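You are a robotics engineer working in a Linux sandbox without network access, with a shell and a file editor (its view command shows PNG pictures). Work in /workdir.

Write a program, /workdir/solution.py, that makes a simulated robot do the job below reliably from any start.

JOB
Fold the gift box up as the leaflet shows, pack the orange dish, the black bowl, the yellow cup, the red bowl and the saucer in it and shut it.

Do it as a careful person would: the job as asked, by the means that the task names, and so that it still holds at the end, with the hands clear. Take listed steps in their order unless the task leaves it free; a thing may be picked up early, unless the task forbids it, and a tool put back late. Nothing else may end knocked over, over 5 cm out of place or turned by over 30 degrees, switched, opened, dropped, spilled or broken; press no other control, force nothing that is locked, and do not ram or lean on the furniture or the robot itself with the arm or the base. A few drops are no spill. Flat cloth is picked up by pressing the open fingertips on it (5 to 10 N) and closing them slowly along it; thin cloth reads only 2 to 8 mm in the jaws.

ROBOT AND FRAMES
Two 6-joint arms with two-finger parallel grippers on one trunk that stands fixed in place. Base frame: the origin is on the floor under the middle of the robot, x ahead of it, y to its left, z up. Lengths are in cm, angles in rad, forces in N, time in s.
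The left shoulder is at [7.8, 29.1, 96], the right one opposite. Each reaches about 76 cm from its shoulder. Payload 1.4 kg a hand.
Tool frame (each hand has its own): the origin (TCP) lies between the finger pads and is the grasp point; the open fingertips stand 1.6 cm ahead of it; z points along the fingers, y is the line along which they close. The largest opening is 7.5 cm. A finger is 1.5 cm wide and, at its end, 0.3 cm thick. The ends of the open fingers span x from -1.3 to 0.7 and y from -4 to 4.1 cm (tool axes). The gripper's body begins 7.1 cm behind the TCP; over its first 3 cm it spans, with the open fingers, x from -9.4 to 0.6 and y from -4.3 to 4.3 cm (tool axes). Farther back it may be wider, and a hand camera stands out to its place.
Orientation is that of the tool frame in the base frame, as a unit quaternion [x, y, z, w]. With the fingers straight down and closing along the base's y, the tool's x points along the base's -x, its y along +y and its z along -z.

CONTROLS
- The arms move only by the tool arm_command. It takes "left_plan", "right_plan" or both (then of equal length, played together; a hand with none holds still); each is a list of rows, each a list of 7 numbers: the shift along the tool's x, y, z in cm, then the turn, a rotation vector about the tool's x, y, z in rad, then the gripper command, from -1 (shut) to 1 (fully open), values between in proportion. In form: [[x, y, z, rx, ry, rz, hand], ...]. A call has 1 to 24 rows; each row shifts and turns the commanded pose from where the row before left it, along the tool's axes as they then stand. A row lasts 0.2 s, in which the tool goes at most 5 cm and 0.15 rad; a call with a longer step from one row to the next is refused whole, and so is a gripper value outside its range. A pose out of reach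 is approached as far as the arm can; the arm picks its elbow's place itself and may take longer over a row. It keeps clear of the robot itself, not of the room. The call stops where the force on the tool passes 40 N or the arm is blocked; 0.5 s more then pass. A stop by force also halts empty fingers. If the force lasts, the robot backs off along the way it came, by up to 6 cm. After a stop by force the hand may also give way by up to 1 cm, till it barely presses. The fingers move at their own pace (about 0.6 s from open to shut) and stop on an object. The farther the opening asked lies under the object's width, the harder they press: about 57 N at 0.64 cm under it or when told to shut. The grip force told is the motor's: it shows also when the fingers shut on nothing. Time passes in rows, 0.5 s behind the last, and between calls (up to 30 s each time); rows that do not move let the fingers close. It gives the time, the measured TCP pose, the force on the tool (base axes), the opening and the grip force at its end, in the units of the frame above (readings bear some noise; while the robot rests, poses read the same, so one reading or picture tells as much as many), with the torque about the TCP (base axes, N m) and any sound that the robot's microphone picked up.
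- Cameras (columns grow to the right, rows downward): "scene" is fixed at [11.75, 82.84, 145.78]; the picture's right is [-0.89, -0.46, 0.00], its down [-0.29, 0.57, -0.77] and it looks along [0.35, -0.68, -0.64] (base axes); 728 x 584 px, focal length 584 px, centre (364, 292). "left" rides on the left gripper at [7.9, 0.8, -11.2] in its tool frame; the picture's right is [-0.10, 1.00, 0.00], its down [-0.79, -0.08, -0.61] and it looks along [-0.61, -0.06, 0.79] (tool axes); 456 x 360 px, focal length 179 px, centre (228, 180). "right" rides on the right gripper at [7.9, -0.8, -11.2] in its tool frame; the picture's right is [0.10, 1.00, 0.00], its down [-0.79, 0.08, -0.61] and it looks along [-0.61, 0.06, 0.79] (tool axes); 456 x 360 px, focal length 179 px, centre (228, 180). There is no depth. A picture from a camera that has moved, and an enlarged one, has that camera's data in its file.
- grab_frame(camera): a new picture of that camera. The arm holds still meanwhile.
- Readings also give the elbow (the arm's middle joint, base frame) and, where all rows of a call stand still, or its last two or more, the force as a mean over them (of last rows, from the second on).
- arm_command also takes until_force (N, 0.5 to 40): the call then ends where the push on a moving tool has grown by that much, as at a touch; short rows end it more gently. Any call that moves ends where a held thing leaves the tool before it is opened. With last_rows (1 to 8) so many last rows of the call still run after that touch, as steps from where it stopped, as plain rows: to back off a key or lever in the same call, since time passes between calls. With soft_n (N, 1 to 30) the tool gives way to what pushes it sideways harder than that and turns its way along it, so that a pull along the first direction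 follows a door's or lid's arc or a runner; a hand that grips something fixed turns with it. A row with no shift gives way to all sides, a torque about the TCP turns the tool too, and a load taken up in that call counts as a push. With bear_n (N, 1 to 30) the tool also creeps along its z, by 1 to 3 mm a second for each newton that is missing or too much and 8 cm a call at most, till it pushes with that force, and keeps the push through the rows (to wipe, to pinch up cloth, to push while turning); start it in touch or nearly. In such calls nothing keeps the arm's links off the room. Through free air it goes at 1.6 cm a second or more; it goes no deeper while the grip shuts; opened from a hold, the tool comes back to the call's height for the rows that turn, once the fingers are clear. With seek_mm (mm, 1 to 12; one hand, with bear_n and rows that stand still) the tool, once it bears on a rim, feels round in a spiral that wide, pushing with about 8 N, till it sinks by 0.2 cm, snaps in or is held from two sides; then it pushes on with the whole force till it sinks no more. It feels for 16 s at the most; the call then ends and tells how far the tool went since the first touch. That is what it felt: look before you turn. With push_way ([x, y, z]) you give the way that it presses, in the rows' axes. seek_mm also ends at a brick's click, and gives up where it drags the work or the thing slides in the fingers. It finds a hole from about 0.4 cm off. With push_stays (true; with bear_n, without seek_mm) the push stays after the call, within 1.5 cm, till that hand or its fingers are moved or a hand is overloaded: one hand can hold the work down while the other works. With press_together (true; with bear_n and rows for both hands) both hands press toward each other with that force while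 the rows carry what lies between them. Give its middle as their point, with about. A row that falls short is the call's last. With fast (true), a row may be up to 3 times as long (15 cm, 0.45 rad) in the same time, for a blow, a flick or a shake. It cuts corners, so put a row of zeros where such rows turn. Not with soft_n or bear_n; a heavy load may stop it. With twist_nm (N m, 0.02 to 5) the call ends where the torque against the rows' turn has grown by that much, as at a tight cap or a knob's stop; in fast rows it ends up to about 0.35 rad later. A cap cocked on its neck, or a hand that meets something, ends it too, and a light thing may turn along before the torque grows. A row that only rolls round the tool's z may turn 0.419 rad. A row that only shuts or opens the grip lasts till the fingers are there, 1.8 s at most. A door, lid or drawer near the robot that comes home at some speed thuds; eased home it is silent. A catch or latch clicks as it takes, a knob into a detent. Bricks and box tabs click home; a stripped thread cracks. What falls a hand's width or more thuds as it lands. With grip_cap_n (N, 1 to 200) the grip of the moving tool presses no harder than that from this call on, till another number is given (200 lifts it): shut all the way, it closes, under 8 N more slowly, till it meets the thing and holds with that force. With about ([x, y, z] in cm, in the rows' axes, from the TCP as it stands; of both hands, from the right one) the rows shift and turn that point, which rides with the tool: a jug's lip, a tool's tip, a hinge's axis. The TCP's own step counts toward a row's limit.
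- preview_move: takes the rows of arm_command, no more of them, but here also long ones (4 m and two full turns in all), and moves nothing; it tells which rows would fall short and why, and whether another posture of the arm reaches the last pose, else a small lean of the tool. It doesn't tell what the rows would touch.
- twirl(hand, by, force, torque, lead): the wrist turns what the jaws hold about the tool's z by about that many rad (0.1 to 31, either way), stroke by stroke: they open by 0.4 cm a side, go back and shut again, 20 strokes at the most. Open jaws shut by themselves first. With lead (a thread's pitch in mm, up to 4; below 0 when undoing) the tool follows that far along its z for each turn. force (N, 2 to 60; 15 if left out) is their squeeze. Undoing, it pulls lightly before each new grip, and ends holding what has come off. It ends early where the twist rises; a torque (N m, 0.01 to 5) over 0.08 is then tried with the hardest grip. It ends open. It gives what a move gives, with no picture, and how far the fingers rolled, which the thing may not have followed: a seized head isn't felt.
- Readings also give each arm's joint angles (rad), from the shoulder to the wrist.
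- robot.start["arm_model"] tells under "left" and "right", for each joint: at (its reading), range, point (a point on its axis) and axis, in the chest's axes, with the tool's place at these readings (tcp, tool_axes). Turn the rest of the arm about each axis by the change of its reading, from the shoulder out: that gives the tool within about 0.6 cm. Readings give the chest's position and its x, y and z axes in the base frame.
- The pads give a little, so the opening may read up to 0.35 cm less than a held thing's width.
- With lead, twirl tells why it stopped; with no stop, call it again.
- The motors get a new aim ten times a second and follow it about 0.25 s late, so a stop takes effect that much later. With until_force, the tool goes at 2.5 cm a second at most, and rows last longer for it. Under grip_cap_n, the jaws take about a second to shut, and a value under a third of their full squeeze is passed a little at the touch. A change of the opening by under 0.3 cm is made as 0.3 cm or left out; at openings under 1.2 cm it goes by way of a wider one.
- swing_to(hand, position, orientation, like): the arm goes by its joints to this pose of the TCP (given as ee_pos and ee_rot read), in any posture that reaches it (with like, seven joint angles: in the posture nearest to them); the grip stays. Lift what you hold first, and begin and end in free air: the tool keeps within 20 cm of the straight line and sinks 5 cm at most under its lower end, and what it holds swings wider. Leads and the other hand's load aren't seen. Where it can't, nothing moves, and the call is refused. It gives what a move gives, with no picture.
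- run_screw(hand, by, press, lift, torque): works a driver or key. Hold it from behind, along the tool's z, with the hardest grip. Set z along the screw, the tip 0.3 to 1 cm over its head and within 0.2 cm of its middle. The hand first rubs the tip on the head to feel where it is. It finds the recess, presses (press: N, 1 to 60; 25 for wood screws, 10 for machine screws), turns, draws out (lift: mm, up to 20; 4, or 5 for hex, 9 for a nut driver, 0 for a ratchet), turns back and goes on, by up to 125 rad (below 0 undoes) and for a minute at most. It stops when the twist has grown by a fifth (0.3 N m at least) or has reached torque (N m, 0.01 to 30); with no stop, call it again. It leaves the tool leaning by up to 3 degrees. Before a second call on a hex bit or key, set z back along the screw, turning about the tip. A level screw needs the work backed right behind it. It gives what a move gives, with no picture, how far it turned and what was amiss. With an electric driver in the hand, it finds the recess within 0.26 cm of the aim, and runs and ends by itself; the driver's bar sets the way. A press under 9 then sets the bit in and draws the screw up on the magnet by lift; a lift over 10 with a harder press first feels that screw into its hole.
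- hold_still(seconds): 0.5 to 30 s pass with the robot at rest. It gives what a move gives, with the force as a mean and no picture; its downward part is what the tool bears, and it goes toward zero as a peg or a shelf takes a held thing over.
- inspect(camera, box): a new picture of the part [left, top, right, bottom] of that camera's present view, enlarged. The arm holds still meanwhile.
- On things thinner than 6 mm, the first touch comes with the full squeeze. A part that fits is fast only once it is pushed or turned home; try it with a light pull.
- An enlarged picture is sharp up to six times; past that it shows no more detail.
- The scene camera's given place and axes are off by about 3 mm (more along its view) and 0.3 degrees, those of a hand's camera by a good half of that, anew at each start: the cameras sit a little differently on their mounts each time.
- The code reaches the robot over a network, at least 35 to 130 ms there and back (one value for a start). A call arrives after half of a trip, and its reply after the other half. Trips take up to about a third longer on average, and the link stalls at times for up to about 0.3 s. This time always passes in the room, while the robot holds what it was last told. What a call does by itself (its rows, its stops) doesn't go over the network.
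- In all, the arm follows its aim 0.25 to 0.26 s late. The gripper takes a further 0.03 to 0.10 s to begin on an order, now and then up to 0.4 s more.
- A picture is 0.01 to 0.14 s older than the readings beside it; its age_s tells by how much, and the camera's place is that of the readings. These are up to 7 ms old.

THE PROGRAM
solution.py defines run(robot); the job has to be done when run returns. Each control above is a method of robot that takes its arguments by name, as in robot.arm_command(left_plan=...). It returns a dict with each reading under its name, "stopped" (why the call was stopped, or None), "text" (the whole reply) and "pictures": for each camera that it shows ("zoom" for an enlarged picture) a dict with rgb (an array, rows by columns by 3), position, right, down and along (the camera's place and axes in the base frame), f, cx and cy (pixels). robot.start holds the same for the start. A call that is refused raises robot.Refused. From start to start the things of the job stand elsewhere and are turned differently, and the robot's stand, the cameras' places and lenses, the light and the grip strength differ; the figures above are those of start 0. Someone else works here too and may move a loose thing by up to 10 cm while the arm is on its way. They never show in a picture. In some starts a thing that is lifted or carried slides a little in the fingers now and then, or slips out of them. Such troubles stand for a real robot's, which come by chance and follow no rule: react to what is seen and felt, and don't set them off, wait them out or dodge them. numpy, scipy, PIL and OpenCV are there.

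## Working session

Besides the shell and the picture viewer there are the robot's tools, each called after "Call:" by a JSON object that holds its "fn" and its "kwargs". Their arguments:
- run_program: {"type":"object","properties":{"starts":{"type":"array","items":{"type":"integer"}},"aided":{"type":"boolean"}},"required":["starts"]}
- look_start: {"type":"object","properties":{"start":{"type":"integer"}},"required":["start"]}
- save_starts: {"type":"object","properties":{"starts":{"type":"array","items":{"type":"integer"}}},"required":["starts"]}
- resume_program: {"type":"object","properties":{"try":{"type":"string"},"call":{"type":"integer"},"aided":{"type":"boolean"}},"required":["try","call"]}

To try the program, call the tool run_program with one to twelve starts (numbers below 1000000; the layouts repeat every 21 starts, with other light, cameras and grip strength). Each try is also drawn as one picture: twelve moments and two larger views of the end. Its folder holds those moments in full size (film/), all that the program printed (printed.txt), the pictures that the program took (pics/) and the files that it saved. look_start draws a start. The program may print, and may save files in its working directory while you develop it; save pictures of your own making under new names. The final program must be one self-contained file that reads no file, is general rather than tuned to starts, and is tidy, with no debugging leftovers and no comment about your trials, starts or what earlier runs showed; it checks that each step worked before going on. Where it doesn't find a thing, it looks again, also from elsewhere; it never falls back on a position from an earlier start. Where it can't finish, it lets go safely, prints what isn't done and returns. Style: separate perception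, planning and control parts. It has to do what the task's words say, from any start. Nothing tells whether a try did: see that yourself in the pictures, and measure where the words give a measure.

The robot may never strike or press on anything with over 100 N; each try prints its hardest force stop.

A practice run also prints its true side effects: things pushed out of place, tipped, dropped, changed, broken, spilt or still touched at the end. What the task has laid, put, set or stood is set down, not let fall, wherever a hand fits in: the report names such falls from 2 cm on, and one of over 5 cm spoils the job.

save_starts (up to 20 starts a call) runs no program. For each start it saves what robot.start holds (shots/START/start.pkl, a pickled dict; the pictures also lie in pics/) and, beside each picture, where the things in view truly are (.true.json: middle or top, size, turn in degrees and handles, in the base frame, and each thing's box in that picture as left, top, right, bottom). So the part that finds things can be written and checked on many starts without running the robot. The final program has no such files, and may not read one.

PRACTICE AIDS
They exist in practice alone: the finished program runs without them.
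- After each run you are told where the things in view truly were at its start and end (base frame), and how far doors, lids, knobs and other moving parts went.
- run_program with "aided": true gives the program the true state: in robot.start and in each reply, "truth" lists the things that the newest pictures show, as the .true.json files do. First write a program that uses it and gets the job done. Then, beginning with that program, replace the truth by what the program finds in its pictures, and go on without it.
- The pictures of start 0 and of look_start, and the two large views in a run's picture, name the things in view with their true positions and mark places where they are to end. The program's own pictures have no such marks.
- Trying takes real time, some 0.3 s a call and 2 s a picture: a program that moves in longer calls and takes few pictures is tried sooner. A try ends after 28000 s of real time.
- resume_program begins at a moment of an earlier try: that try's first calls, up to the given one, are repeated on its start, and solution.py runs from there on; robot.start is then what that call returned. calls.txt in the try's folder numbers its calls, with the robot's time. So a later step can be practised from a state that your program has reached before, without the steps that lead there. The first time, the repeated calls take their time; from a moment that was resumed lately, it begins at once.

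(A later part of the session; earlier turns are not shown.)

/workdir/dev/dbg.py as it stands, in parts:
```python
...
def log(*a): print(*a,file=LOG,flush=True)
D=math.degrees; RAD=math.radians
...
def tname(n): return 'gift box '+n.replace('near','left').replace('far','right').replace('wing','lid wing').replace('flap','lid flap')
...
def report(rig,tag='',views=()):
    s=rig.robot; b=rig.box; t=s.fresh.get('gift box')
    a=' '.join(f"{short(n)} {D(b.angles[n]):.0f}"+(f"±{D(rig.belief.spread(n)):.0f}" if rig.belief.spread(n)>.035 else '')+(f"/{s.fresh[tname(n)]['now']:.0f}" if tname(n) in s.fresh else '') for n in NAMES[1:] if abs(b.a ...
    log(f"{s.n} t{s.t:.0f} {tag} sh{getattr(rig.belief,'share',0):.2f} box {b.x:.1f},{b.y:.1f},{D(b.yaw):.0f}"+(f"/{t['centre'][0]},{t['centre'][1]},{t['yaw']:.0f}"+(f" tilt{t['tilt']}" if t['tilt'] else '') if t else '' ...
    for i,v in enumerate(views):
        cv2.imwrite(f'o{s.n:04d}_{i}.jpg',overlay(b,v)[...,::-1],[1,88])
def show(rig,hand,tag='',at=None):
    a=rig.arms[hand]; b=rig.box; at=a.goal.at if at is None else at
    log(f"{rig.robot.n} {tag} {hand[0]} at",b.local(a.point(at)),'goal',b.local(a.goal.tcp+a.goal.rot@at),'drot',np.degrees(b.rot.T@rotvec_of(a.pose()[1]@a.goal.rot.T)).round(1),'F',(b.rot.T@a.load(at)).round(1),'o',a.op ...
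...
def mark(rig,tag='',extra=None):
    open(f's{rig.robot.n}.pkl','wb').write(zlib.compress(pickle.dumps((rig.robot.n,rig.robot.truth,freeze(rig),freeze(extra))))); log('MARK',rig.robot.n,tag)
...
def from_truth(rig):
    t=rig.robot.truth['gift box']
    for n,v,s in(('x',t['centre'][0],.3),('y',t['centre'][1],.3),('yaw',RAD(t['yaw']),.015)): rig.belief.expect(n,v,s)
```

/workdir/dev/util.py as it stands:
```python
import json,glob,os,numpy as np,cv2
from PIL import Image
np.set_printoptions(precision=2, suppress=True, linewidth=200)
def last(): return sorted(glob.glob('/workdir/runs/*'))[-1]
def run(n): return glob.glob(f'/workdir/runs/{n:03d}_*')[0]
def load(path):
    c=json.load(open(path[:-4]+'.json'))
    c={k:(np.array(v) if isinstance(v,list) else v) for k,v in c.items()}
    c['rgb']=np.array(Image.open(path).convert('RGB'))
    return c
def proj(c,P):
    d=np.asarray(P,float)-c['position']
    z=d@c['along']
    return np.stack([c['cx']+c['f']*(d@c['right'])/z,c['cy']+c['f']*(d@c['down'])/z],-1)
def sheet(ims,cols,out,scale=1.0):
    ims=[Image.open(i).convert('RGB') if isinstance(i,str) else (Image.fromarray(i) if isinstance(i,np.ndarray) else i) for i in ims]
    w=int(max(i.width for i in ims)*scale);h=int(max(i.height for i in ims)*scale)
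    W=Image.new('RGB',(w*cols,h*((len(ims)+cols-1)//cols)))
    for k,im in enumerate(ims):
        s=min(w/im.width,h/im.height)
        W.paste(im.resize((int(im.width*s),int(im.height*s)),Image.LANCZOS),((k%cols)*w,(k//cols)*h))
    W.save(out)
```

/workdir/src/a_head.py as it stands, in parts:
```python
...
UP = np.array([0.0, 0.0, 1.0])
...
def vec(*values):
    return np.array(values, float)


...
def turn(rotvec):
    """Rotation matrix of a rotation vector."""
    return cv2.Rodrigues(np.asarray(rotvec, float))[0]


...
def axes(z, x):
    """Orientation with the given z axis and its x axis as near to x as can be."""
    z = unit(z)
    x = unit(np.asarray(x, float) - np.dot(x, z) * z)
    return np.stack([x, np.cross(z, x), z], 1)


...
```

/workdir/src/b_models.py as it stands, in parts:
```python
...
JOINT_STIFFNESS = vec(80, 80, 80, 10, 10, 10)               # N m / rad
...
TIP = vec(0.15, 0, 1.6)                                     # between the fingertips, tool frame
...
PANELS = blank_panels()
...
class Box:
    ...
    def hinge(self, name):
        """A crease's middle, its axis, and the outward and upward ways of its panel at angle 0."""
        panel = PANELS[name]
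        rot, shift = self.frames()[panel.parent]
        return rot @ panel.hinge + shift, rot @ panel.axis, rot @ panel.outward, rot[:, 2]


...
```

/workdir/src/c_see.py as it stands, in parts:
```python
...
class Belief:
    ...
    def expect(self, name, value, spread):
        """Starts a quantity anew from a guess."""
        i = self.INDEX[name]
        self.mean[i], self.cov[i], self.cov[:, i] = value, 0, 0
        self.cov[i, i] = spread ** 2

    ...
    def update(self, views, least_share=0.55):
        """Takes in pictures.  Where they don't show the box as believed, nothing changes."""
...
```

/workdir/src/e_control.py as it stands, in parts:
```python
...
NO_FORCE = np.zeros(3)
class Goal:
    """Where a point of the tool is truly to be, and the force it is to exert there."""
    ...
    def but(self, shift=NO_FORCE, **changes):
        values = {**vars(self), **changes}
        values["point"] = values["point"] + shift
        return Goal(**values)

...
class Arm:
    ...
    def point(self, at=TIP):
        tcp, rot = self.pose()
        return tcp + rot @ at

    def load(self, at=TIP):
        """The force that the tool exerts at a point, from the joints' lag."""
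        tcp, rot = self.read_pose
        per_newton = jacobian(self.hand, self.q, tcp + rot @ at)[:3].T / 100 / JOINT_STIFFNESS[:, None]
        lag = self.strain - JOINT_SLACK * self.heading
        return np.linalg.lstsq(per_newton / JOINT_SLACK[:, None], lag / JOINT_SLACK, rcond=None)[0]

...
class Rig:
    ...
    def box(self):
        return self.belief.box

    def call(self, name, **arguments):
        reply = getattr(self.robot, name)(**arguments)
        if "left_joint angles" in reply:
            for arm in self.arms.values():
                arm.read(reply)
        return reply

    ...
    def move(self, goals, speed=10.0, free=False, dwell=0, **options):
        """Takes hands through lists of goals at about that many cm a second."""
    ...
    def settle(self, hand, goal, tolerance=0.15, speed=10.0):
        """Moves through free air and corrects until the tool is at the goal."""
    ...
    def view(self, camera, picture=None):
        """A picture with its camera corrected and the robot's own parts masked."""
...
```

```bash
cd /workdir && cat dev/dbg.py dev/mk.sh dev/v.sh dev/lib.py tmp/pinch.py tmp/e4.py
```

```text
import pickle, traceback, base64, time, json, zlib
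np.set_printoptions(precision=2, suppress=True, linewidth=200)
LOG=open('log.txt','w')
def log(*a): print(*a,file=LOG,flush=True)
D=math.degrees; RAD=math.radians
def overlay(box,view):
    z=2 if view.rgb.shape[1]<500 else 1.25
    im=cv2.resize(view.rgb,None,fx=z,fy=z,interpolation=cv2.INTER_CUBIC).copy()
    index,points,across,miss,w=match_rims(box,view,3)
    for p,m,ww in zip(view.project(points)[0],miss,w):
        cv2.circle(im,tuple(((p+.5)*z*4).astype(int).tolist()),5,(0,255,0) if ww>.2 and abs(m)<1.5*(1 if z==2 else 2) else (255,0,0),-1,cv2.LINE_AA,2)
    return im
class Spy:
    def __init__(s,robot,n): s.r=robot; s.n=n; s.start=robot.start; s.Refused=robot.Refused; s.truth={}; s.fresh={}; s.t=0; s.upd(robot.start)
    def upd(s,r):
        if r.get('truth'):
            s.fresh={t['name']:t for t in r['truth']}; s.truth.update(s.fresh)
        s.t=r.get('t',s.t)
    def __getattr__(s,name):
        def f(**k):
            s.n+=1
            r=getattr(s.r,name)(**k); s.upd(r)
            if 'left_wrist_force' in r: s.last=r
            if r.get('stopped'): log(s.n,'STOP',r['stopped'])
            for l in r['text'].split('\n'):
                if any(w in l for w in('sound','click','hear','short','thud')): log(s.n,'TXT',l)
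            return r
        return f
def tname(n): return 'gift box '+n.replace('near','left').replace('far','right').replace('wing','lid wing').replace('flap','lid flap')
def short(n): return ''.join(w[0] for w in n.split()) if ' ' in n else n
def report(rig,tag='',views=()):
    s=rig.robot; b=rig.box; t=s.fresh.get('gift box')
    a=' '.join(f"{short(n)} {D(b.angles[n]):.0f}"+(f"±{D(rig.belief.spread(n)):.0f}" if rig.belief.spread(n)>.035 else '')+(f"/{s.fresh[tname(n)]['now']:.0f}" if tname(n) in s.fresh else '') for n in NAMES[1:] if abs(b.angles[n])>.04 or abs(s.fresh.get(tname(n),{}).get('now',0))>2)
    log(f"{s.n} t{s.t:.0f} {tag} sh{getattr(rig.belief,'share',0):.2f} box {b.x:.1f},{b.y:.1f},{D(b.yaw):.0f}"+(f"/{t['centre'][0]},{t['centre'][1]},{t['yaw']:.0f}"+(f" tilt{t['tilt']}" if t['tilt'] else '') if t else ''),a)
    for i,v in enumerate(views):
        cv2.imwrite(f'o{s.n:04d}_{i}.jpg',overlay(b,v)[...,::-1],[1,88])
def show(rig,hand,tag='',at=None):
    a=rig.arms[hand]; b=rig.box; at=a.goal.at if at is None else at
    log(f"{rig.robot.n} {tag} {hand[0]} at",b.local(a.point(at)),'goal',b.local(a.goal.tcp+a.goal.rot@at),'drot',np.degrees(b.rot.T@rotvec_of(a.pose()[1]@a.goal.rot.T)).round(1),'F',(b.rot.T@a.load(at)).round(1),'o',a.opening,a.squeeze)
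def freeze(o):
    if isinstance(o,(Rig,Arm,Belief,Goal,Box)) or type(o).__name__ in('Job','Dish','Room'): return {'__c':type(o).__name__,**{k:freeze(v) for k,v in vars(o).items() if k not in('robot','rig') and not(k=='belief' and not isinstance(o,Rig))}}
    if isinstance(o,dict): return {k:(np.zeros_like(v) if k=='rgb' else freeze(v)) for k,v in o.items()}
    if isinstance(o,list): return [freeze(v) for v in o]
    return o
def thaw(o):
    if isinstance(o,dict):
        d={k:thaw(v) for k,v in o.items() if k!='__c'}
        if '__c' in o:
            c=globals()[o['__c']]; x=c.__new__(c); x.__dict__.update(d); return x
        return d
    if isinstance(o,list): return [thaw(v) for v in o]
    return o
def mark(rig,tag='',extra=None):
    open(f's{rig.robot.n}.pkl','wb').write(zlib.compress(pickle.dumps((rig.robot.n,rig.robot.truth,freeze(rig),freeze(extra))))); log('MARK',rig.robot.n,tag)
def run(robot):
    try:
        if STATE:
            n,truth,rig,extra=pickle.loads(zlib.decompress(base64.b64decode(STATE))); rig=thaw(rig); rig.robot=Spy(robot,n); rig.robot.truth=truth; extra=thaw(extra)
            for a in rig.arms.values(): a.belief=rig.belief
        else: rig=Rig(Spy(robot,0)); extra=None
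        main(rig,extra)
    except Exception: log(traceback.format_exc()[-900:])
def see(rig,cams,tag='',r=22):
    vs=[rig.scene_close_up(rig.box.point((0,5,0)),r) if c=='scene' else rig.view(c) for c in cams]
    ok=rig.belief.update(vs); report(rig,tag+('' if ok else ' NOFIT'),vs); return ok
def from_truth(rig):
    t=rig.robot.truth['gift box']
    for n,v,s in(('x',t['centre'][0],.3),('y',t['centre'][1],.3),('yaw',RAD(t['yaw']),.015)): rig.belief.expect(n,v,s)
#!/bin/bash
# usage: mk.sh body.py [run call]
cd /workdir
cat src/[a-y]_*.py dev/dbg.py > solution.py
if [ -n "$2" ]; then echo "STATE='$(base64 -w0 runs/$(printf %03d $2)_*/s$3.pkl)'" >> solution.py; else echo "STATE=None" >> solution.py; fi
cat $1 >> solution.py
python3 -m py_compile solution.py
#!/bin/bash
# usage: v.sh [cols] [from to | list]   (R=run number)
cd /workdir; if [ -n "$R" ]; then d=$(ls -d runs/$(printf %03d $R)_*); else d=$(ls -d runs/* | sort -V | tail -1); fi
cut -c1-230 $d/log.txt | tail -${N:-70}
python3 - $d ${1:-3} $2 <<'P'
import sys; sys.path.insert(0,'/workdir/dev')
from util import *
f=sorted(glob.glob(sys.argv[1]+'/o*.jpg')); num=lambda x:int(os.path.basename(x)[1:5])
if len(sys.argv)>3:
    a=sys.argv[3]
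    f=[x for x in f if (int(a.split('-')[0])<=num(x)<=int(a.split('-')[1]) if '-' in a else num(x) in map(int,a.split(',')))]
ims=[]
for x in f[-24:]:
    im=np.array(Image.open(x).convert('RGB')); cv2.putText(im,os.path.basename(x)[1:-4],(5,40),0,1.3,(255,255,0),3); ims.append(im)
cols=int(sys.argv[2])
if ims: sheet(ims,cols,'/workdir/tmp/a.png',min(1.0,1500/cols/max(i.shape[1] for i in ims)))
P
import glob,json,pickle,sys
for f in sorted(glob.glob('/workdir/src/[a-d]_*.py')): exec(open(f).read())
from PIL import Image
sys.path.insert(0,'/workdir/dev')
from util import sheet,last,run as rundir,load
np.set_printoptions(precision=2, suppress=True, linewidth=200)
def overlay(box,view,z=2):
    im=cv2.resize(view.rgb,None,fx=z,fy=z,interpolation=cv2.INTER_CUBIC).copy()
    h=cv2.resize(view.hidden,None,fx=z,fy=z,interpolation=cv2.INTER_NEAREST)
    im[h>0]=im[h>0]*0.6+vec(0,0,70)
    if view.card is None: learn_card_colour(box,view)
    index,points,across,miss,w=match_rims(box,view,3)
    for p,m,ww in zip(view.project(points)[0],miss,w):
        cv2.circle(im,tuple(((p+.5)*z*4).astype(int).tolist()),5,(0,255,0) if ww>.2 and abs(m)<1.5 else (255,0,0),-1,cv2.LINE_AA,2)
    return im
class Pinch:
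    def __init__(s,box,name,along,side,beta=0.0):
        s.name=name; s.L=PANELS[name].length
        at,s.axis,s.out,s.up=box.hinge(name); s.origin=at+along*s.axis
        s.rot0=turn(s.out*beta)@axes(-s.up,side*s.axis); s.sign=np.sign(s.rot0[:,1]@s.out)
    def rot(s,roll): return turn(s.axis*roll)@s.rot0
    def tip(s,width,outer=False): return TIP+vec(0,(1 if outer else -1)*s.sign*width/2,0)
    def foot(s,d): return s.origin-d*s.out+CARD/2*s.up
    def edge(s,d,th): return vec(s.L*math.cos(th)+.15*math.sin(th)+d, s.L*math.sin(th)-.15*math.cos(th)-.15)
    def width(s,d,roll,th):
        if th>math.pi/2+roll: return (.15+d*math.sin(th)+.15*math.cos(th))/math.sin(th-roll)
        return s.edge(d,th)@vec(math.cos(roll),math.sin(roll))
    def bite(s,d,roll,th): return s.edge(d,th)@vec(-math.sin(roll),math.cos(roll))
    def stuck(s,d,roll,bite):
        th=np.radians(np.arange(0,130,.5)); return th[np.argmin([abs(s.bite(d,roll,t)-bite) for t in th])]
def stage(rig,h,name,along,side,d,roll0,roll1,target,cap,press=26,beta=0,looks=False):
    A=rig.arms[h]; P=Pinch(rig.box,name,along,side,beta); th0=rig.box.angles[name]; o=7.45
    g=Goal(P.foot(d),P.rot(roll0),P.tip(o),o)
    rig.settle(h,g.but(1.0*UP),.25,8); show(rig,h,'hover')
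    rig.move({h:[g,g.but(force=-press*UP)]},4); show(rig,h,'press')
    foot=A.point(P.tip(A.opening)); d=(P.origin-foot)@P.out
    w=P.width(d,roll0,th0); bite=P.bite(d,roll0,th0)
    g=Goal(foot,P.rot(roll0),P.tip(w),w-1,-press*UP)
    rig.move({h:[g]},4,dwell=4,grip_cap_n=cap); show(rig,h,f'pinch d{d:.1f} w{w:.2f} bite{bite:.2f}')
    path=[]
    for r in np.linspace(roll0,roll1,6)[1:]:
        th=P.stuck(d,r,bite); w=P.width(d,r,th); path.append(Goal(foot,P.rot(r),P.tip(w),w-1,-(press-3)*UP,P.axis*20))
    if target and target>th:
        for t in np.linspace(th,target,6)[1:]:
            w=P.width(d,roll1,t); path.append(Goal(foot,P.rot(roll1),P.tip(w),w-1,-(press-3)*UP))
        path[-1].opening=path[-2].opening=path[-3].opening=w-.15; th=target
    rig.move({h:path},4,dwell=3); show(rig,h,f'rolled th{D(th):.0f} w{w:.2f}')
    rig.belief.expect(name,th,.1); rig.belief.loosen_place(.1); see(rig,[h],'held')
    th1=max(th0,.72*(th-.237))
    w=min(7.45,P.width(d,roll1,th1)+1)
    rig.move({h:[Goal(foot,P.rot(roll1),P.tip(w),w,-12*UP),Goal(foot,P.rot(min(roll1,.15)),P.tip(o),o,-5*UP),Goal(foot+UP,P.rot(min(roll1,.15)),P.tip(o),o)]},6)
    rig.belief.expect(name,th1,.1); rig.belief.loosen_place(.2); see(rig,[h],'free'); mark(rig)
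class Pinch:
    def __init__(s,box,name,along,side,beta=0.0):
        s.name=name; s.L=PANELS[name].length
        at,s.axis,s.out,s.up=box.hinge(name); s.origin=at+along*s.axis
        s.rot0=turn(s.out*beta)@axes(-s.up,side*s.axis); s.sign=np.sign(s.rot0[:,1]@s.out)
    def rot(s,roll): return turn(s.axis*roll)@s.rot0
    def tip(s,width,outer=False): return TIP+vec(0,(1 if outer else -1)*s.sign*width/2,0)
    def foot(s,d): return s.origin-d*s.out+CARD/2*s.up
    def edge(s,d,th): return vec(s.L*math.cos(th)+.15*math.sin(th)+d, s.L*math.sin(th)-.15*math.cos(th)-.15)
    def width(s,d,roll,th):
        if th>math.pi/2+roll: return (.15+d*math.sin(th)+.15*math.cos(th))/math.sin(th-roll)
        return s.edge(d,th)@vec(math.cos(roll),math.sin(roll))
    def bite(s,d,roll,th): return s.edge(d,th)@vec(-math.sin(roll),math.cos(roll))
    def stuck(s,d,roll,bite):
        th=np.radians(np.arange(0,130,.5)); return th[np.argmin([abs(s.bite(d,roll,t)-bite) for t in th])]
def stage(rig,h,name,along,side,d,roll0,roll1,target,cap,press=26,beta=0,looks=False):
    A=rig.arms[h]; P=Pinch(rig.box,name,along,side,beta); th0=rig.box.angles[name]; o=7.45
    g=Goal(P.foot(d),P.rot(roll0),P.tip(o),o)
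    rig.settle(h,g.but(1.0*UP),.25,8); show(rig,h,'hover')
    rig.move({h:[g,g.but(force=-press*UP)]},4); show(rig,h,'press')
    foot=A.point(P.tip(A.opening)); d=(P.origin-foot)@P.out
    w=P.width(d,roll0,th0); bite=P.bite(d,roll0,th0)
    g=Goal(foot,P.rot(roll0),P.tip(w),w-1,-press*UP)
    rig.move({h:[g]},4,dwell=4,grip_cap_n=cap); show(rig,h,f'pinch d{d:.1f} w{w:.2f} bite{bite:.2f}')
    path=[]
    for r in np.linspace(roll0,roll1,6)[1:]:
        th=P.stuck(d,r,bite); w=P.width(d,r,th); path.append(Goal(foot,P.rot(r),P.tip(w),w-1,-(press-3)*UP,P.axis*20))
    if target and target>th:
        for t in np.linspace(th,target,6)[1:]:
            w=P.width(d,roll1,t); path.append(Goal(foot,P.rot(roll1),P.tip(w),w-1,-(press-3)*UP))
        path[-1].opening=path[-2].opening=path[-3].opening=w-.15; th=target
    rig.move({h:path},4,dwell=3); show(rig,h,f'rolled th{D(th):.0f} w{w:.2f}')
    rig.belief.expect(name,th,.1); rig.belief.loosen_place(.1); see(rig,[h],'held')
    th1=max(th0,.72*(th-.237))
    w=min(7.45,P.width(d,roll1,th1)+1)
    rig.move({h:[Goal(foot,P.rot(roll1),P.tip(w),w,-12*UP),Goal(foot,P.rot(min(roll1,.15)),P.tip(o),o,-5*UP),Goal(foot+UP,P.rot(min(roll1,.15)),P.tip(o),o)]},6)
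    rig.belief.expect(name,th1,.1); rig.belief.loosen_place(.2); see(rig,[h],'free'); mark(rig)
def main(rig,extra):
    h='right'; A=rig.arms[h]; rig.belief.expect('far side',RAD(11.2),.02)
    p=A.point(A.goal.at); rig.move({h:[A.goal.but(point=p+2*UP,force=NO_FORCE,moment=NO_FORCE,opening=7.45)]},6)
    stage(rig,h,'far side',5,1,1.6,0,RAD(32),None,18)
    stage(rig,h,'far side',5,1,2.3,0,RAD(25),RAD(112),20)
    stage(rig,h,'far side',5,1,4.6,RAD(8),RAD(36),RAD(135),22)
```

View /workdir/start0/pics/000_scene.png

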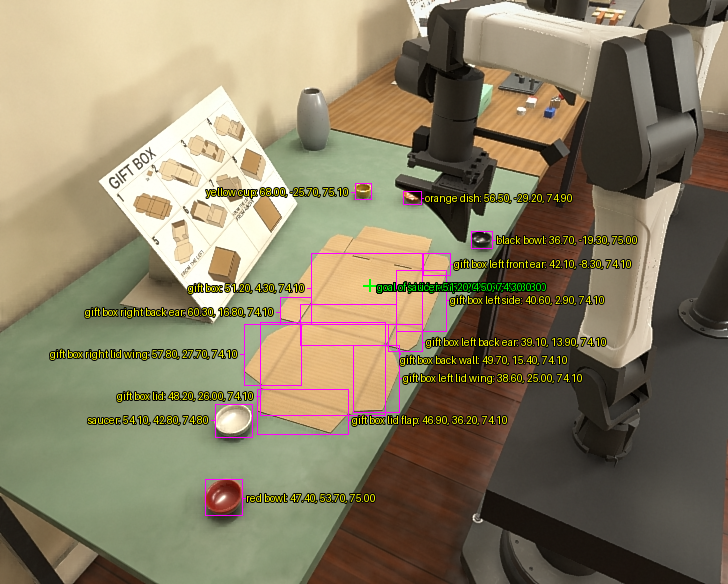

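```bash
cd /workdir && ls runs | tail -30; ls pics tmp start0 start0/pics; cat runs/024_start16/log.txt | cut -c1-220; ls runs/024_start16; python3 -c "
import json;print(json.dumps(json.load(open('shots/16/pics/000_scene.true.json')))[:6000])" || ls shots/16 shots/16/pics
```

```text
003_start0
004_start1
005_start4
006_start4
007_start4
008_start2
009_start4
010_start4
011_start4
012_start4
013_start4
014_start4
015_start33
016_start15
017_start15
018_start15
019_start15
020_start9
021_start9
022_start16
023_start16
024_start16
pics:

start0:
pics

start0/pics:
000_left.json
000_left.png
000_right.json
000_right.png
000_scene.json
000_scene.png

tmp:
a.png
b.png
e1.py
e2.py
e3.py
e4.py
err.pkl
g.py
geo.py
kin0.py
leaf0.png
leaf1.png
log.txt
m0.png
m1.png
p.py
pinch.py
rect.png
rect.py
t.py
t2.py
t3.py
32 hover r at [ 6.42 -4.89  1.56] goal [ 6.55 -5.    1.3 ] drot [ 0.2  0.3 -0.1] F [0. 0. 0.] o 7.44 0.1
33 press r at [ 6.47 -5.04  0.14] goal [ 6.55 -5.    0.3 ] drot [0.1 0.3 0. ] F [  0.1   0.1 -24.6] o 7.47 1.2
34 pinch d1.7 w6.74 bite0.70 r at [ 6.3  -5.01  0.12] goal [ 6.46 -5.04  0.14] drot [-0.2  0.1  0. ] F [  0.3  -0.1 -24.9] o 6.42 14.7
35 rolled th54 w6.17 r at [ 6.76 -5.08  0.03] goal [ 6.46 -5.04  0.14] drot [ 0.4 -0.9  0.1] F [ -1.4   0.6 -19.1] o 5.19 6.0
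36 t36 held sh0.89 box 41.9,-14.9,-4/41.6,-14.7,-4 fs 52±3/47
38 t39 free sh0.97 box 41.8,-14.9,-5/41.5,-14.7,-4 fs 28±2/21
MARK 38 
40 hover r at [ 5.95 -4.78  1.27] goal [ 5.85 -5.    1.3 ] drot [ 0.3 -0.  -0.3] F [0. 0. 0.] o 7.47 0.0
41 press r at [ 6.07 -4.85  0.22] goal [ 5.85 -5.    0.3 ] drot [ 0.3 -0.4  0.2] F [  0.  -0. -25.] o 7.5 0.8
42 pinch d2.1 w6.72 bite2.09 r at [ 6.12 -4.82  0.21] goal [ 6.04 -4.85  0.22] drot [-0.1 -0.6  0.3] F [  0.4   0.4 -23.2] o 6.78 15.6
43 STOP stopped in row 13 (right hand): the arm was blocked (hand on something outside); the commanded pose is now the measured one
43 rolled th112 w2.27 r at [ 9.91 -4.69  1.86] goal [ 9.91 -4.69  1.86] drot [0. 0. 0.] F [-0.7  0.1  0.6] o 4.05 3.7
44 t48 held sh0.77 box 41.6,-14.7,-5/41.1,-14.7,-4 fs 111/56
46 t50 free sh0.72 box 41.0,-14.8,-6/40.5,-14.4,-5 fs 67/27
MARK 46 
50 hover r at [ 3.31 -4.99  1.23] goal [ 3.55 -5.    1.3 ] drot [-0.3  0.6 -0. ] F [ 0.  0. -0.] o 7.44 0.0
51 press r at [ 3.37 -4.91  0.05] goal [ 3.55 -5.    0.3 ] drot [ 0.4 -0.2  0.1] F [  0.    0.5 -20.8] o 7.44 0.2
52 pinch d4.8 w7.47 bite3.50 r at [ 3.61 -4.77  0.07] goal [ 3.37 -4.91  0.05] drot [-0.4 -1.5 -0.3] F [  0.2   0.1 -24. ] o 6.78 15.1
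53 STOP stopped in row 14 (right hand): the arm was blocked (hand on something outside); the commanded pose is now the measured one
53 rolled th135 w3.46 r at [ 6.07 -4.17  2.53] goal [ 6.07 -4.17  2.53] drot [0. 0. 0.] F [ 1.5  0.1 -4.4] o 3.9 0.0
54 t70 held NOFIT sh0.13 box 41.0,-14.8,-6/37.2,-13.2,-8 fs 135±6/27
56 t73 free NOFIT sh0.20 box 41.0,-14.8,-6/37.2,-13.2,-8 fs 87±6/27
MARK 56 
calls.txt
film
film.png
log.txt
o0036_0.jpg
o0038_0.jpg
o0044_0.jpg
o0046_0.jpg
o0054_0.jpg
o0056_0.jpg
pics
printed.txt
s38.pkl
s46.pkl
s56.pkl
solution.py
{"time_s": 0.0, "things": [{"name": "gift box", "centre": [41.8, -14.6, 74.1], "size": [16.3, 17.3, 0.3], "yaw": -4.0, "tilt": 0, "foot_top_z": [74.0, 74.3], "box": [296, 281, 398, 376]}, {"name": "orange dish", "centre": [28.5, -40.2, 74.9], "size": [5.0, 5.0, 1.9], "yaw": -94.0, "tilt": 0, "foot_top_z": [74.0, 75.9], "box": [407, 489, 438, 521]}, {"name": "gift box inside", "top": [41.8, -14.5, 74.3], "size": [13.6, 13.6], "yaw": -4.0}, {"name": "black bowl", "centre": [37.1, -46.5, 75.0], "size": [4.4, 4.4, 2.0], "yaw": -145.0, "tilt": 0, "foot_top_z": [74.0, 76.0], "box": [472, 479, 500, 507]}, {"name": "yellow cup", "centre": [53.4, -38.6, 75.1], "size": [4.0, 4.0, 2.2], "yaw": 91.0, "tilt": 0, "foot_top_z": [74.0, 76.2], "box": [501, 377, 525, 401]}, {"name": "red bowl", "centre": [23.5, 6.7, 75.0], "size": [4.8, 4.8, 2.0], "yaw": -155.0, "tilt": 0, "foot_top_z": [74.0, 76.0], "box": [188, 322, 216, 349]}, {"name": "saucer", "centre": [53.0, 27.8, 74.8], "size": [5.4, 5.4, 1.6], "yaw": 16.0, "tilt": 0, "foot_top_z": [74.0, 75.6], "box": [227, 139, 255, 167]}, {"name": "gift box left back ear", "centre": [31.8, -2.8, 74.1], "handles": [[33.0, -0.7, 74.1]], "moves": "turns", "axis": [1.0, -0.06, 0.0], "pivot": [31.6, -5.7, 74.1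], "now": 0.0, "shut_open": [90.0, 0.0], "box": [259, 320, 296, 361]}, {"name": "gift box left lid wing", "centre": [33.5, 8.2, 74.1], "handles": [[32.1, 9.4, 74.1]], "moves": "turns", "axis": [0.06, 1.0, 0.0], "pivot": [35.5, 7.7, 74.1], "now": 0.0, "shut_open": [90.0, 0.0], "box": [231, 286, 276, 320]}, {"name": "gift box back wall", "centre": [42.5, -3.4, 74.1], "moves": "turns", "axis": [1.0, -0.06, 0.0], "pivot": [42.4, -6.0, 74.1], "now": -0.0, "shut_open": [90.0, 0.0], "box": [277, 261, 364, 341]}, {"name": "gift box left side", "centre": [31.1, -14.0, 74.1], "moves": "turns", "axis": [0.06, 1.0, 0.0], "pivot": [33.7, -14.1, 74.1], "now": -0.0, "shut_open": [90.0, 0.0], "box": [275, 342, 330, 404]}, {"name": "gift box left front ear", "centre": [30.5, -25.2, 74.1], "handles": [[31.3, -27.5, 74.1]], "moves": "turns", "axis": [-1.0, 0.06, 0.0], "pivot": [30.6, -22.3, 74.1], "now": -0.0, "shut_open": [90.0, 0.0], "box": [354, 435, 378, 453]}, {"name": "gift box lid", "centre": [43.2, 7.2, 74.1], "moves": "turns", "axis": [1.0, -0.06, 0.0], "pivot": [42.7, -0.9, 74.1], "now": 0.0, "shut_open": [90.0, 0.0], "box": [248, 203, 343, 319]}, {"name": "gift box wall top", "centre": [41.0, -28.7, 74.1], "moves": "turns", "axis": [-1.0, 0.06, 0.0], "pivot": [41.0, -28.4, 74.1], "now": -0.0, "shut_open": [90.0, 0.0], "box": [405, 372, 454, 417]}, {"name": "gift box front wall", "centre": [41.1, -25.9, 74.1], "moves": "turns", "axis": [-1.0, 0.06, 0.0], "pivot": [41.3, -23.3, 74.1], "now": -0.0, "shut_open": [90.0, 0.0], "box": [404, 351, 453, 415]}, {"name": "gift box inner wall", "centre": [40.8, -31.6, 74.1], "handles": [[40.7, -33.3, 74.1]], "moves": "turns", "axis": [-1.0, 0.06, 0.0], "pivot": [40.9, -29.1, 74.1], "now": -0.0, "shut_open": [90.0, 0.0], "box": [402, 374, 473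, 457]}]}
```

```bash
cd /workdir && cat > tmp/e5.py <<'E'
exec_=None
class Hinge:
    def __init__(s,box,name,along,side,beta=0.0):
        s.name=name; s.L=PANELS[name].length
        at,s.axis,s.out,s.up=box.hinge(name); s.origin=at+along*s.axis
        s.rot0=turn(s.out*beta)@axes(-s.up,side*s.axis); s.sign=np.sign(s.rot0[:,1]@s.out)
    def rot(s,roll): return turn(s.axis*roll)@s.rot0
    def edge(s,th): return s.origin+turn(s.axis*th)@(s.L*s.out-.15*s.up)
    def fork(s,th,roll,b,press=0,M=0,slack=0):
        rel=min(th-roll,math.pi/2)
        w=(b*math.cos(rel)+.3)/math.sin(rel)
        cmd=w+slack if slack>0 else (0 if rel>1.5 else max(0,w-.25))
        w+=max(slack,0)
        return Goal(s.edge(th),s.rot(roll),TIP+vec(0,s.sign*(w/2-slack/2),-b),min(cmd,7.45),-press*UP,s.axis*(M+press*s.L*math.cos(th)))
def tr(rig,n): return RAD(rig.robot.truth[tname(n)]['now'])
def sync(rig,n,tag):
    v=rig.view('right'); from_truth(rig); rig.belief.expect(n,tr(rig,n),.01); ok=rig.belief.update([v]); report(rig,tag,[v])
def fold(rig,h,name,peak,along=5,side=1,press=8):
    A=rig.arms[h]; H=Hinge(rig.box,name,along,side); th0=rig.box.angles[name]
    b=min(2.6,H.L*math.sin(th0)-.3)
    r0=0
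    g=H.fork(th0,r0,b,slack=1.2)
    rig.move({h:[g.but((b+1)*UP)]},10,free=True); rig.settle(h,g,.2,8); show(rig,h,f'in b{b:.1f}')
    M=lambda th: min(1.2*D(th-th0),1.2*(12+.38*(D(th)-12)))
    path=[H.fork(th,max(0,th-math.pi/2),b,press,M(th)) for th in np.linspace(th0,peak,int((peak-th0)/.09)+2)]
    k=len(path)//2
    rig.move({h:path[:1]},4,dwell=2,grip_cap_n=200); show(rig,h,'bite')
    rig.move({h:path[1:k]},4); show(rig,h,'half')
    rig.move({h:path[k:]},4); show(rig,h,'peak')
    sync(rig,name,'held')
    peak=tr(rig,name); th1=.66*(peak-.2)
    H=Hinge(rig.box,name,along,side)
    path=[H.fork(th,max(0,th-math.pi/2),b,3,1.2*D(th-th1)) for th in np.linspace(peak,th1,int((peak-th1)/.12)+2)]
    g=H.fork(th1-.05,max(0,th1-math.pi/2),b,slack=2.0)
    rig.move({h:path+[g,g,g.but((b+2)*UP)]},8)
    sync(rig,name,'free'); mark(rig)
def main(rig,extra):
    h='right'; A=rig.arms[h]; n='far side'
    from_truth(rig); rig.belief.expect(n,RAD(21),.01)
    p=A.point(A.goal.at); rig.move({h:[A.goal.but(point=p+3*UP,force=NO_FORCE,moment=NO_FORCE,opening=7.45)]},6)
    for pk in (90,120,145): fold(rig,h,n,RAD(pk))
E
bash dev/mk.sh tmp/e5.py 24 38
```

```text
(no output)
```

Call:
{"fn": "resume_program", "kwargs": {"try": "024_start16", "call": 38, "aided": true}}

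```text
start 16: the program ran to its end; ended at 80 s after 29 calls; force stops 0; side effects: none; picture: runs/025_start16/film.png
truly, at the start (base frame, cm): gift box middle [41.8, -14.6, 74.1], turned -4.0 degrees; orange dish middle [28.5, -40.2, 74.9], turned -94.0 degrees; gift box inside top [41.8, -14.5, 74.3], turned -4.0 degrees; black bowl middle [37.1, -46.5, 75.0], turned -145.0 degrees; yellow cup middle [53.4, -38.6, 75.1], turned 91.0 degrees; red bowl middle [23.5, 6.7, 75.0], turned -155.0 degrees; saucer middle [53.0, 27.8, 74.8], turned 16.0 degrees; gift box left back ear middle [31.8, -2.8, 74.1], turned to 0.0 degrees (shut 90.0, open 0.0); gift box left lid wing middle [33.5, 8.2, 74.1], turned to 0.0 degrees (shut 90.0, open 0.0); gift box back wall middle [42.5, -3.4, 74.1], turned to -0.0 degrees (shut 90.0, open 0.0); gift box left side middle [31.1, -14.0, 74.1], turned to -0.0 degrees (shut 90.0, open 0.0); gift box left front ear middle [30.5, -25.2, 74.1], turned to -0.0 degrees (shut 90.0, open 0.0); gift box lid middle [43.2, 7.2, 74.1], turned to 0.0 degrees (shut 90.0, open 0.0); gift box wall top middle [41.0, -28.7, 74.1], turned to -0.0 degrees (shut 90.0, open 0.0); gift box front wall middle [41.1, -25.9, 74.1], turned to -0.0 degrees (shut 90.0, open 0.0); gift box inner wall middle [40.8, -31.6, 74.1], turned to -0.0 degrees (shut 90.0, open 0.0)
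truly, at the end (base frame, cm): gift box middle [36.3, -13.2, 74.2], turned -8.0 degrees; orange dish middle [28.5, -40.2, 74.9], turned -94.0 degrees; gift box inside top [36.4, -13.1, 74.3], turned -8.0 degrees; black bowl middle [37.1, -46.5, 75.0], turned -145.0 degrees; yellow cup middle [53.4, -38.6, 75.1], turned 91.0 degrees; red bowl middle [23.5, 6.7, 75.0], turned -155.0 degrees; saucer middle [53.0, 27.8, 74.8], turned 16.0 degrees; gift box right side middle [45.2, -14.4, 76.6], turned to 72.6 degrees (shut 90.0, open 0.0); gift box right front ear middle [43.7, -25.6, 76.6], turned to -0.9 degrees (shut 90.0, open 0.0); gift box front wall middle [34.9, -24.4, 74.2], turned to 0.1 degrees (shut 90.0, open 0.0); gift box wall top middle [34.5, -27.2, 74.2], turned to -0.0 degrees (shut 90.0, open 0.0); gift box right back ear middle [46.7, -3.3, 76.6], turned to -0.8 degrees (shut 90.0, open 0.0); gift box inner wall middle [34.1, -30.0, 74.2], turned to -0.0 degrees (shut 90.0, open 0.0); gift box back wall middle [37.8, -2.1, 74.2], turned to -0.0 degrees (shut 90.0, open 0.0); gift box left side middle [25.7, -11.8, 74.2], turned to 0.6 degrees (shut 90.0, open 0.0); gift box left front ear middle [24.2, -23.0, 74.2], turned to 0.5 degrees (shut 90.0, open 0.0)
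truly, parts that move: gift box left back ear turns from 90 (shut) to 0 (open) degrees: 0 at the start, 0 to 0.1 on the way, 0.1 at the end; gift box left lid wing turns from 90 (shut) to 0 (open) degrees: 0 at the start, 0 to 0 on the way, 0 at the end; gift box back wall turns from 90 (shut) to 0 (open) degrees: -0 at the start, -0.2 to 0.1 on the way, -0 at the end; gift box left side turns from 90 (shut) to 0 (open) degrees: -0 at the start, -0 to 0.6 on the way, 0.6 at the end; gift box left front ear turns from 90 (shut) to 0 (open) degrees: -0 at the start, -0 to 0.5 on the way, 0.5 at the end; gift box lid turns from 90 (shut) to 0 (open) degrees: 0 at the start, 0 to 0 on the way, 0 at the end; gift box wall top turns from 90 (shut) to 0 (open) degrees: -0 at the start, -0.1 to -0 on the way, -0 at the end; gift box front wall turns from 90 (shut) to 0 (open) degrees: -0 at the start, -0 to 0.6 on the way, 0.1 at the end
```

```bash
cd /workdir && bash dev/v.sh 3
```

```text
44 in b1.5 r at [12.77 -4.92  2.04] goal [12.98 -5.    1.84] drot [-0.4  0.4  0.1] F [0. 0. 0.] o 5.97 0.0
45 bite r at [12.75 -5.1   1.67] goal [12.98 -5.    1.84] drot [0.  0.8 0. ] F [ 1.4  0.1 -7.3] o 4.59 1.0
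46 half r at [11.53 -4.97  3.82] goal [11.52 -5.    4.01] drot [ 0.2 -0.1 -0.3] F [ 2.   0.3 -5.7] o 1.53 12.7
47 peak r at [ 9.51 -4.78  5.05] goal [ 8.3  -5.    5.27] drot [ 1.3 -2.6  0.2] F [ 0.1  0.4 -3.4] o 0.69 26.7
48 t51 held sh0.87 box 41.2,-14.7,-4/41.2,-14.7,-4 fs 72/72
50 t54 free sh0.94 box 39.3,-14.5,-7/39.2,-14.3,-7 fs 26/25
MARK 50 
53 in b1.9 r at [12.99 -4.9   2.28] goal [12.84 -5.    2.22] drot [ 0.2 -0.3 -0.2] F [0. 0. 0.] o 5.88 0.0
54 bite r at [12.99 -4.75  2.13] goal [12.84 -5.    2.22] drot [ 0.8 -0.1  0.1] F [ 1.1 -0.4 -7. ] o 4.47 0.5
55 STOP stopped in row 9 (right hand): the held thing left the tool; the commanded pose is now the measured one
55 half r at [ 9.23 -4.83  2.8 ] goal [ 9.23 -4.83  2.8 ] drot [0. 0. 0.] F [-0.   0.2  0.7] o 0.99 7.2
56 STOP stopped in row 2 (right hand): the held thing left the tool; the commanded pose is now the measured one
56 peak r at [ 8.77 -4.94  3.01] goal [ 8.77 -4.94  3.01] drot [0. 0. 0.] F [-0.   0.2  0.7] o 0.6 7.2
57 t63 held sh0.89 box 38.9,-14.6,-7/38.9,-14.5,-7 fs 77/77
59 t66 free sh0.92 box 38.3,-14.6,-8/38.3,-14.5,-8 fs 31/31
MARK 59 
61 in b2.4 r at [12.57 -5.14  2.66] goal [12.59 -5.    2.7 ] drot [-0.2 -0.  -0.1] F [0. 0. 0.] o 5.67 0.1
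62 bite r at [12.46 -5.08  2.5 ] goal [12.59 -5.    2.7 ] drot [-0.2  0.4 -0.2] F [ 1.4  0.  -8. ] o 4.23 3.4
63 STOP stopped in row 11 (right hand): the held thing left the tool; the commanded pose is now the measured one
63 half r at [ 9.57 -4.72  2.04] goal [ 9.57 -4.72  2.04] drot [0. 0. 0.] F [ 0.7 -0.5 -1.8] o 1.26 2.4
64 peak r at [ 4.   -4.65  3.07] goal [ 4.04 -5.    3.21] drot [1.1 0.5 0.6] F [-0.1 -0.6 -4.8] o 0.27 53.8
65 t77 held sh0.91 box 37.3,-14.0,-8/37.3,-14.1,-8 fs 141/141 ffe 0/-6 fbe -0/-6
67 t80 free sh0.86 box 36.3,-13.3,-8/36.3,-13.2,-8 fs 72/73
MARK 67 
```

View /workdir/runs/025_start16/film.png

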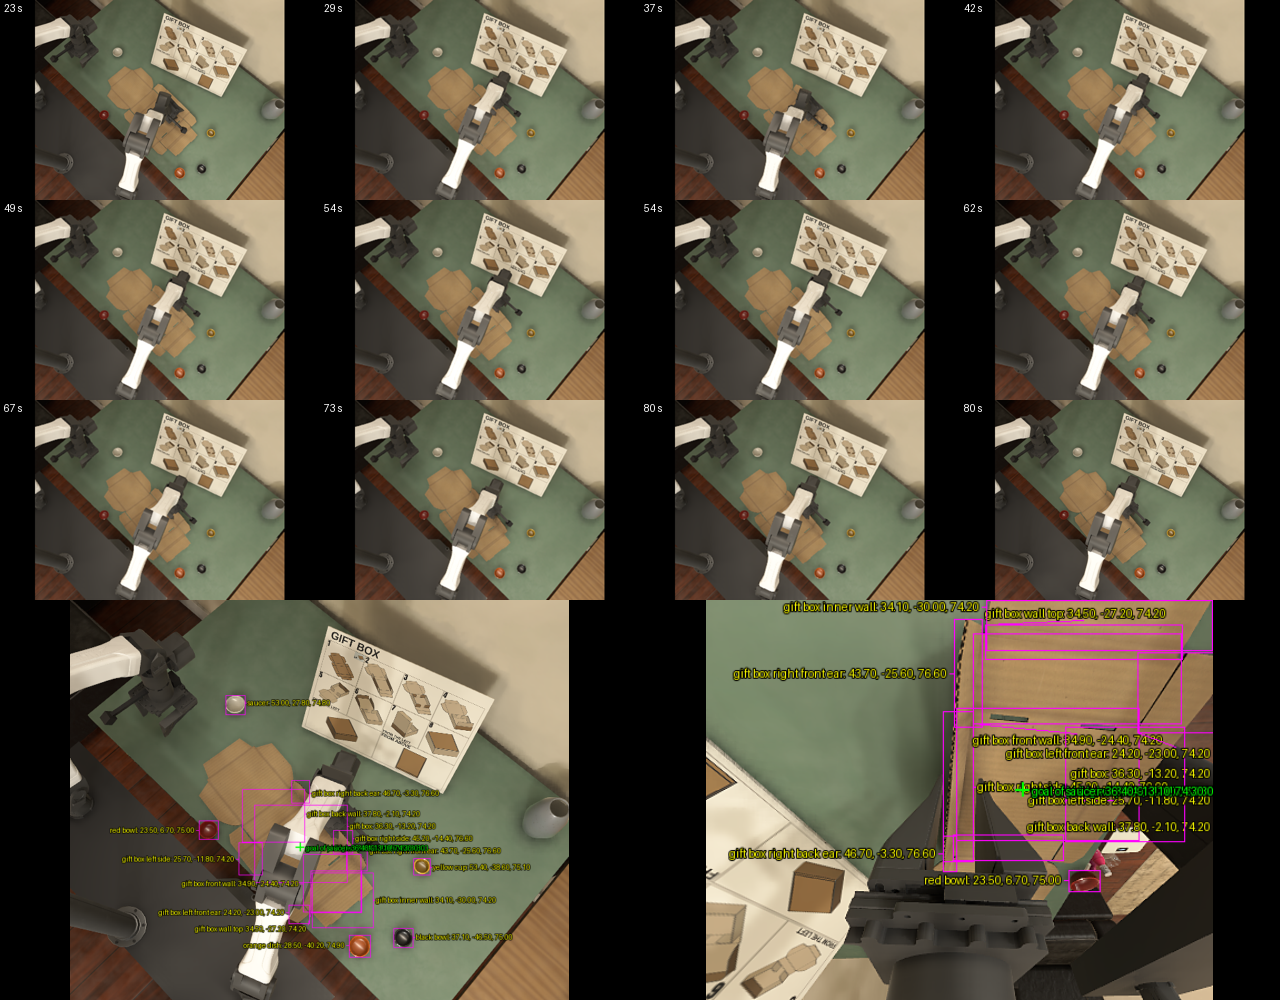

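```bash
cd /workdir && sed -n '1,/^def fold/p' tmp/e5.py | head -n -1 > tmp/e6.py && cat >> tmp/e6.py <<'E'
def quick(rig,n,tag):
    v=rig.view('right'); from_truth(rig); rig.belief.expect(n,tr(rig,n),.01); log(rig.robot.n,'t',rig.robot.t,tag,rig.robot.truth[tname(n)]['now'])
def fold(rig,h,name,peak,hold,along=5,side=1,press=8):
    A=rig.arms[h]; H=Hinge(rig.box,name,along,side); th0=rig.box.angles[name]
    b=2.8
    g=H.fork(th0,max(0,th0-math.pi/2),b,slack=2.0)
    rig.move({h:[g.but((b+1)*UP)]},10,free=True); rig.move({h:[g]},8,free=True)
    M=lambda th: 1.0*D(th-th0)
    path=[H.fork(th,max(0,th-math.pi/2),b,press,M(th)) for th in np.linspace(th0,peak,int(abs(peak-th0)/.09)+2)]
    rig.move({h:path[:1]},4,dwell=2,grip_cap_n=200)
    if not rig.move({h:path[1:]},5): rig.move({h:path[-1:]},5)
    quick(rig,name,'held'); log(A.strain*JOINT_STIFFNESS)
    for i in range(hold):
        rig.call('hold_still',seconds=15); quick(rig,name,'held'); log(A.strain*JOINT_STIFFNESS)
    H=Hinge(rig.box,name,along,side); th1=math.pi/2
    path=[H.fork(th,max(0,th-math.pi/2),b,4,1.0*D(th-th1)) for th in np.linspace(peak,th1,int(abs(peak-th1)/.12)+2)]
    g=H.fork(th1,0,b,slack=6.0)
    rig.move({h:path+[g,g,g,g.but((b+2)*UP)]},8)
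    quick(rig,name,'free'); rig.call('hold_still',seconds=10); quick(rig,name,'free')
def main(rig,extra):
    h='right'; n='far side'
    quick(rig,n,'start'); rig.call('hold_still',seconds=20); quick(rig,n,'start')
    fold(rig,h,n,RAD(90),2)
    fold(rig,h,n,RAD(120),0)
    fold(rig,h,n,RAD(120),2)
    fold(rig,h,n,RAD(145),2); mark(rig)
E
bash dev/mk.sh tmp/e6.py 25 67
```

```text
(no output)
```

Call:
{"fn": "resume_program", "kwargs": {"try": "025_start16", "call": 67, "aided": true}}

```text
start 16: the program ran to its end; ended at 277 s after 51 calls; force stops 0; side effects: none; picture: runs/026_start16/film.png
truly, at the start (base frame, cm): gift box middle [41.8, -14.6, 74.1], turned -4.0 degrees; orange dish middle [28.5, -40.2, 74.9], turned -94.0 degrees; gift box inside top [41.8, -14.5, 74.3], turned -4.0 degrees; black bowl middle [37.1, -46.5, 75.0], turned -145.0 degrees; yellow cup middle [53.4, -38.6, 75.1], turned 91.0 degrees; red bowl middle [23.5, 6.7, 75.0], turned -155.0 degrees; saucer middle [53.0, 27.8, 74.8], turned 16.0 degrees; gift box left back ear middle [31.8, -2.8, 74.1], turned to 0.0 degrees (shut 90.0, open 0.0); gift box left lid wing middle [33.5, 8.2, 74.1], turned to 0.0 degrees (shut 90.0, open 0.0); gift box back wall middle [42.5, -3.4, 74.1], turned to -0.0 degrees (shut 90.0, open 0.0); gift box left side middle [31.1, -14.0, 74.1], turned to -0.0 degrees (shut 90.0, open 0.0); gift box left front ear middle [30.5, -25.2, 74.1], turned to -0.0 degrees (shut 90.0, open 0.0); gift box lid middle [43.2, 7.2, 74.1], turned to 0.0 degrees (shut 90.0, open 0.0); gift box wall top middle [41.0, -28.7, 74.1], turned to -0.0 degrees (shut 90.0, open 0.0); gift box front wall middle [41.1, -25.9, 74.1], turned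 to -0.0 degrees (shut 90.0, open 0.0); gift box inner wall middle [40.8, -31.6, 74.1], turned to -0.0 degrees (shut 90.0, open 0.0)
truly, at the end (base frame, cm): gift box middle [27.6, -14.2, 74.2], turned -8.0 degrees; orange dish middle [28.5, -40.2, 74.9], turned -94.0 degrees; gift box inside top [27.6, -14.0, 74.3], turned -8.0 degrees; black bowl middle [37.1, -46.5, 75.0], turned -145.0 degrees; yellow cup middle [53.4, -38.6, 75.1], turned 91.0 degrees; red bowl middle [33.2, 0.3, 1.0], turned 126.0 degrees; saucer middle [53.0, 27.8, 74.8], turned 16.0 degrees; gift box right side middle [35.8, -15.4, 76.7], turned to 86.1 degrees (shut 90.0, open 0.0); gift box right front ear middle [34.5, -26.6, 76.7], turned to -7.0 degrees (shut 90.0, open 0.0); gift box front wall middle [26.0, -25.3, 74.2], turned to 0.0 degrees (shut 90.0, open 0.0); gift box wall top middle [25.5, -28.1, 74.2], turned to -0.0 degrees (shut 90.0, open 0.0); gift box right back ear middle [37.8, -4.4, 76.7], turned to -7.4 degrees (shut 90.0, open 0.0); gift box inner wall middle [25.1, -31.0, 74.2], turned to -0.0 degrees (shut 90.0, open 0.0); gift box back wall middle [29.2, -3.1, 74.2], turned to -0.0 degrees (shut 90.0, open 0.0); gift box lid flap middle [32.3, 17.6, 74.2], turned to 0.0 degrees (shut 90.0, open 0.0); gift box left side middle [17.0, -12.6, 74.2], turned to 0.5 degrees (shut 90.0, open 0.0)
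truly, parts that move: gift box left back ear turns from 90 (shut) to 0 (open) degrees: 0 at the start, 0 to 0 on the way, 0 at the end; gift box left lid wing turns from 90 (shut) to 0 (open) degrees: 0 at the start, 0 to 0 on the way, 0 at the end; gift box back wall turns from 90 (shut) to 0 (open) degrees: -0 at the start, -0.2 to 0.1 on the way, -0 at the end; gift box left side turns from 90 (shut) to 0 (open) degrees: -0 at the start, -0 to 0.6 on the way, 0.5 at the end; gift box left front ear turns from 90 (shut) to 0 (open) degrees: -0 at the start, -0 to 0.5 on the way, 0.2 at the end; gift box lid turns from 90 (shut) to 0 (open) degrees: 0 at the start, 0 to 0 on the way, 0 at the end; gift box wall top turns from 90 (shut) to 0 (open) degrees: -0 at the start, -0.1 to -0 on the way, -0 at the end; gift box front wall turns from 90 (shut) to 0 (open) degrees: -0 at the start, -0 to 0.6 on the way, 0 at the end
```

```bash
cd /workdir && bash dev/v.sh 3
```

```text
68 t 80.5 start 72.6
70 t 101.1 start 72.6
75 t 106.5 held 90.0
[ 0.55 -0.95  1.56 -0.13  0.04  0.08]
77 t 122.1 held 89.8
[ 0.39 -0.79  1.24 -0.11  0.04  0.08]
79 t 137.7 held 89.8
[ 0.23 -0.79  1.   -0.11  0.04  0.08]
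81 t 140.2 free 72.6
83 t 150.8 free 72.6
88 t 157.4 held 117.8
[ 0.13 -0.01  0.83  0.22 -0.02  0.11]
89 TXT heard: thud, thud
90 t 160.9 free 72.6
92 t 171.5 free 72.6
97 t 178.3 held 114.8
[ 0.07 -0.8   0.62 -0.12  0.22  0.04]
99 t 193.9 held 114.8
[-0.09 -0.64  0.46 -0.12  0.21  0.04]
101 t 209.6 held 114.8
[-0.09 -0.56  0.3  -0.11  0.21  0.04]
103 t 213.2 free 72.6
105 t 223.9 free 72.6
110 t 231.5 held 142.0
[ 0.04  2.02  0.77  0.48 -0.42  0.07]
112 t 247.2 held 144.1
[ 0.04  1.78  0.93  0.48 -0.42  0.07]
114 t 262.8 held 144.2
[ 0.04  1.62  0.93  0.49 -0.44  0.09]
116 t 266.7 free 86.1
118 t 277.4 free 86.1
MARK 118 
```

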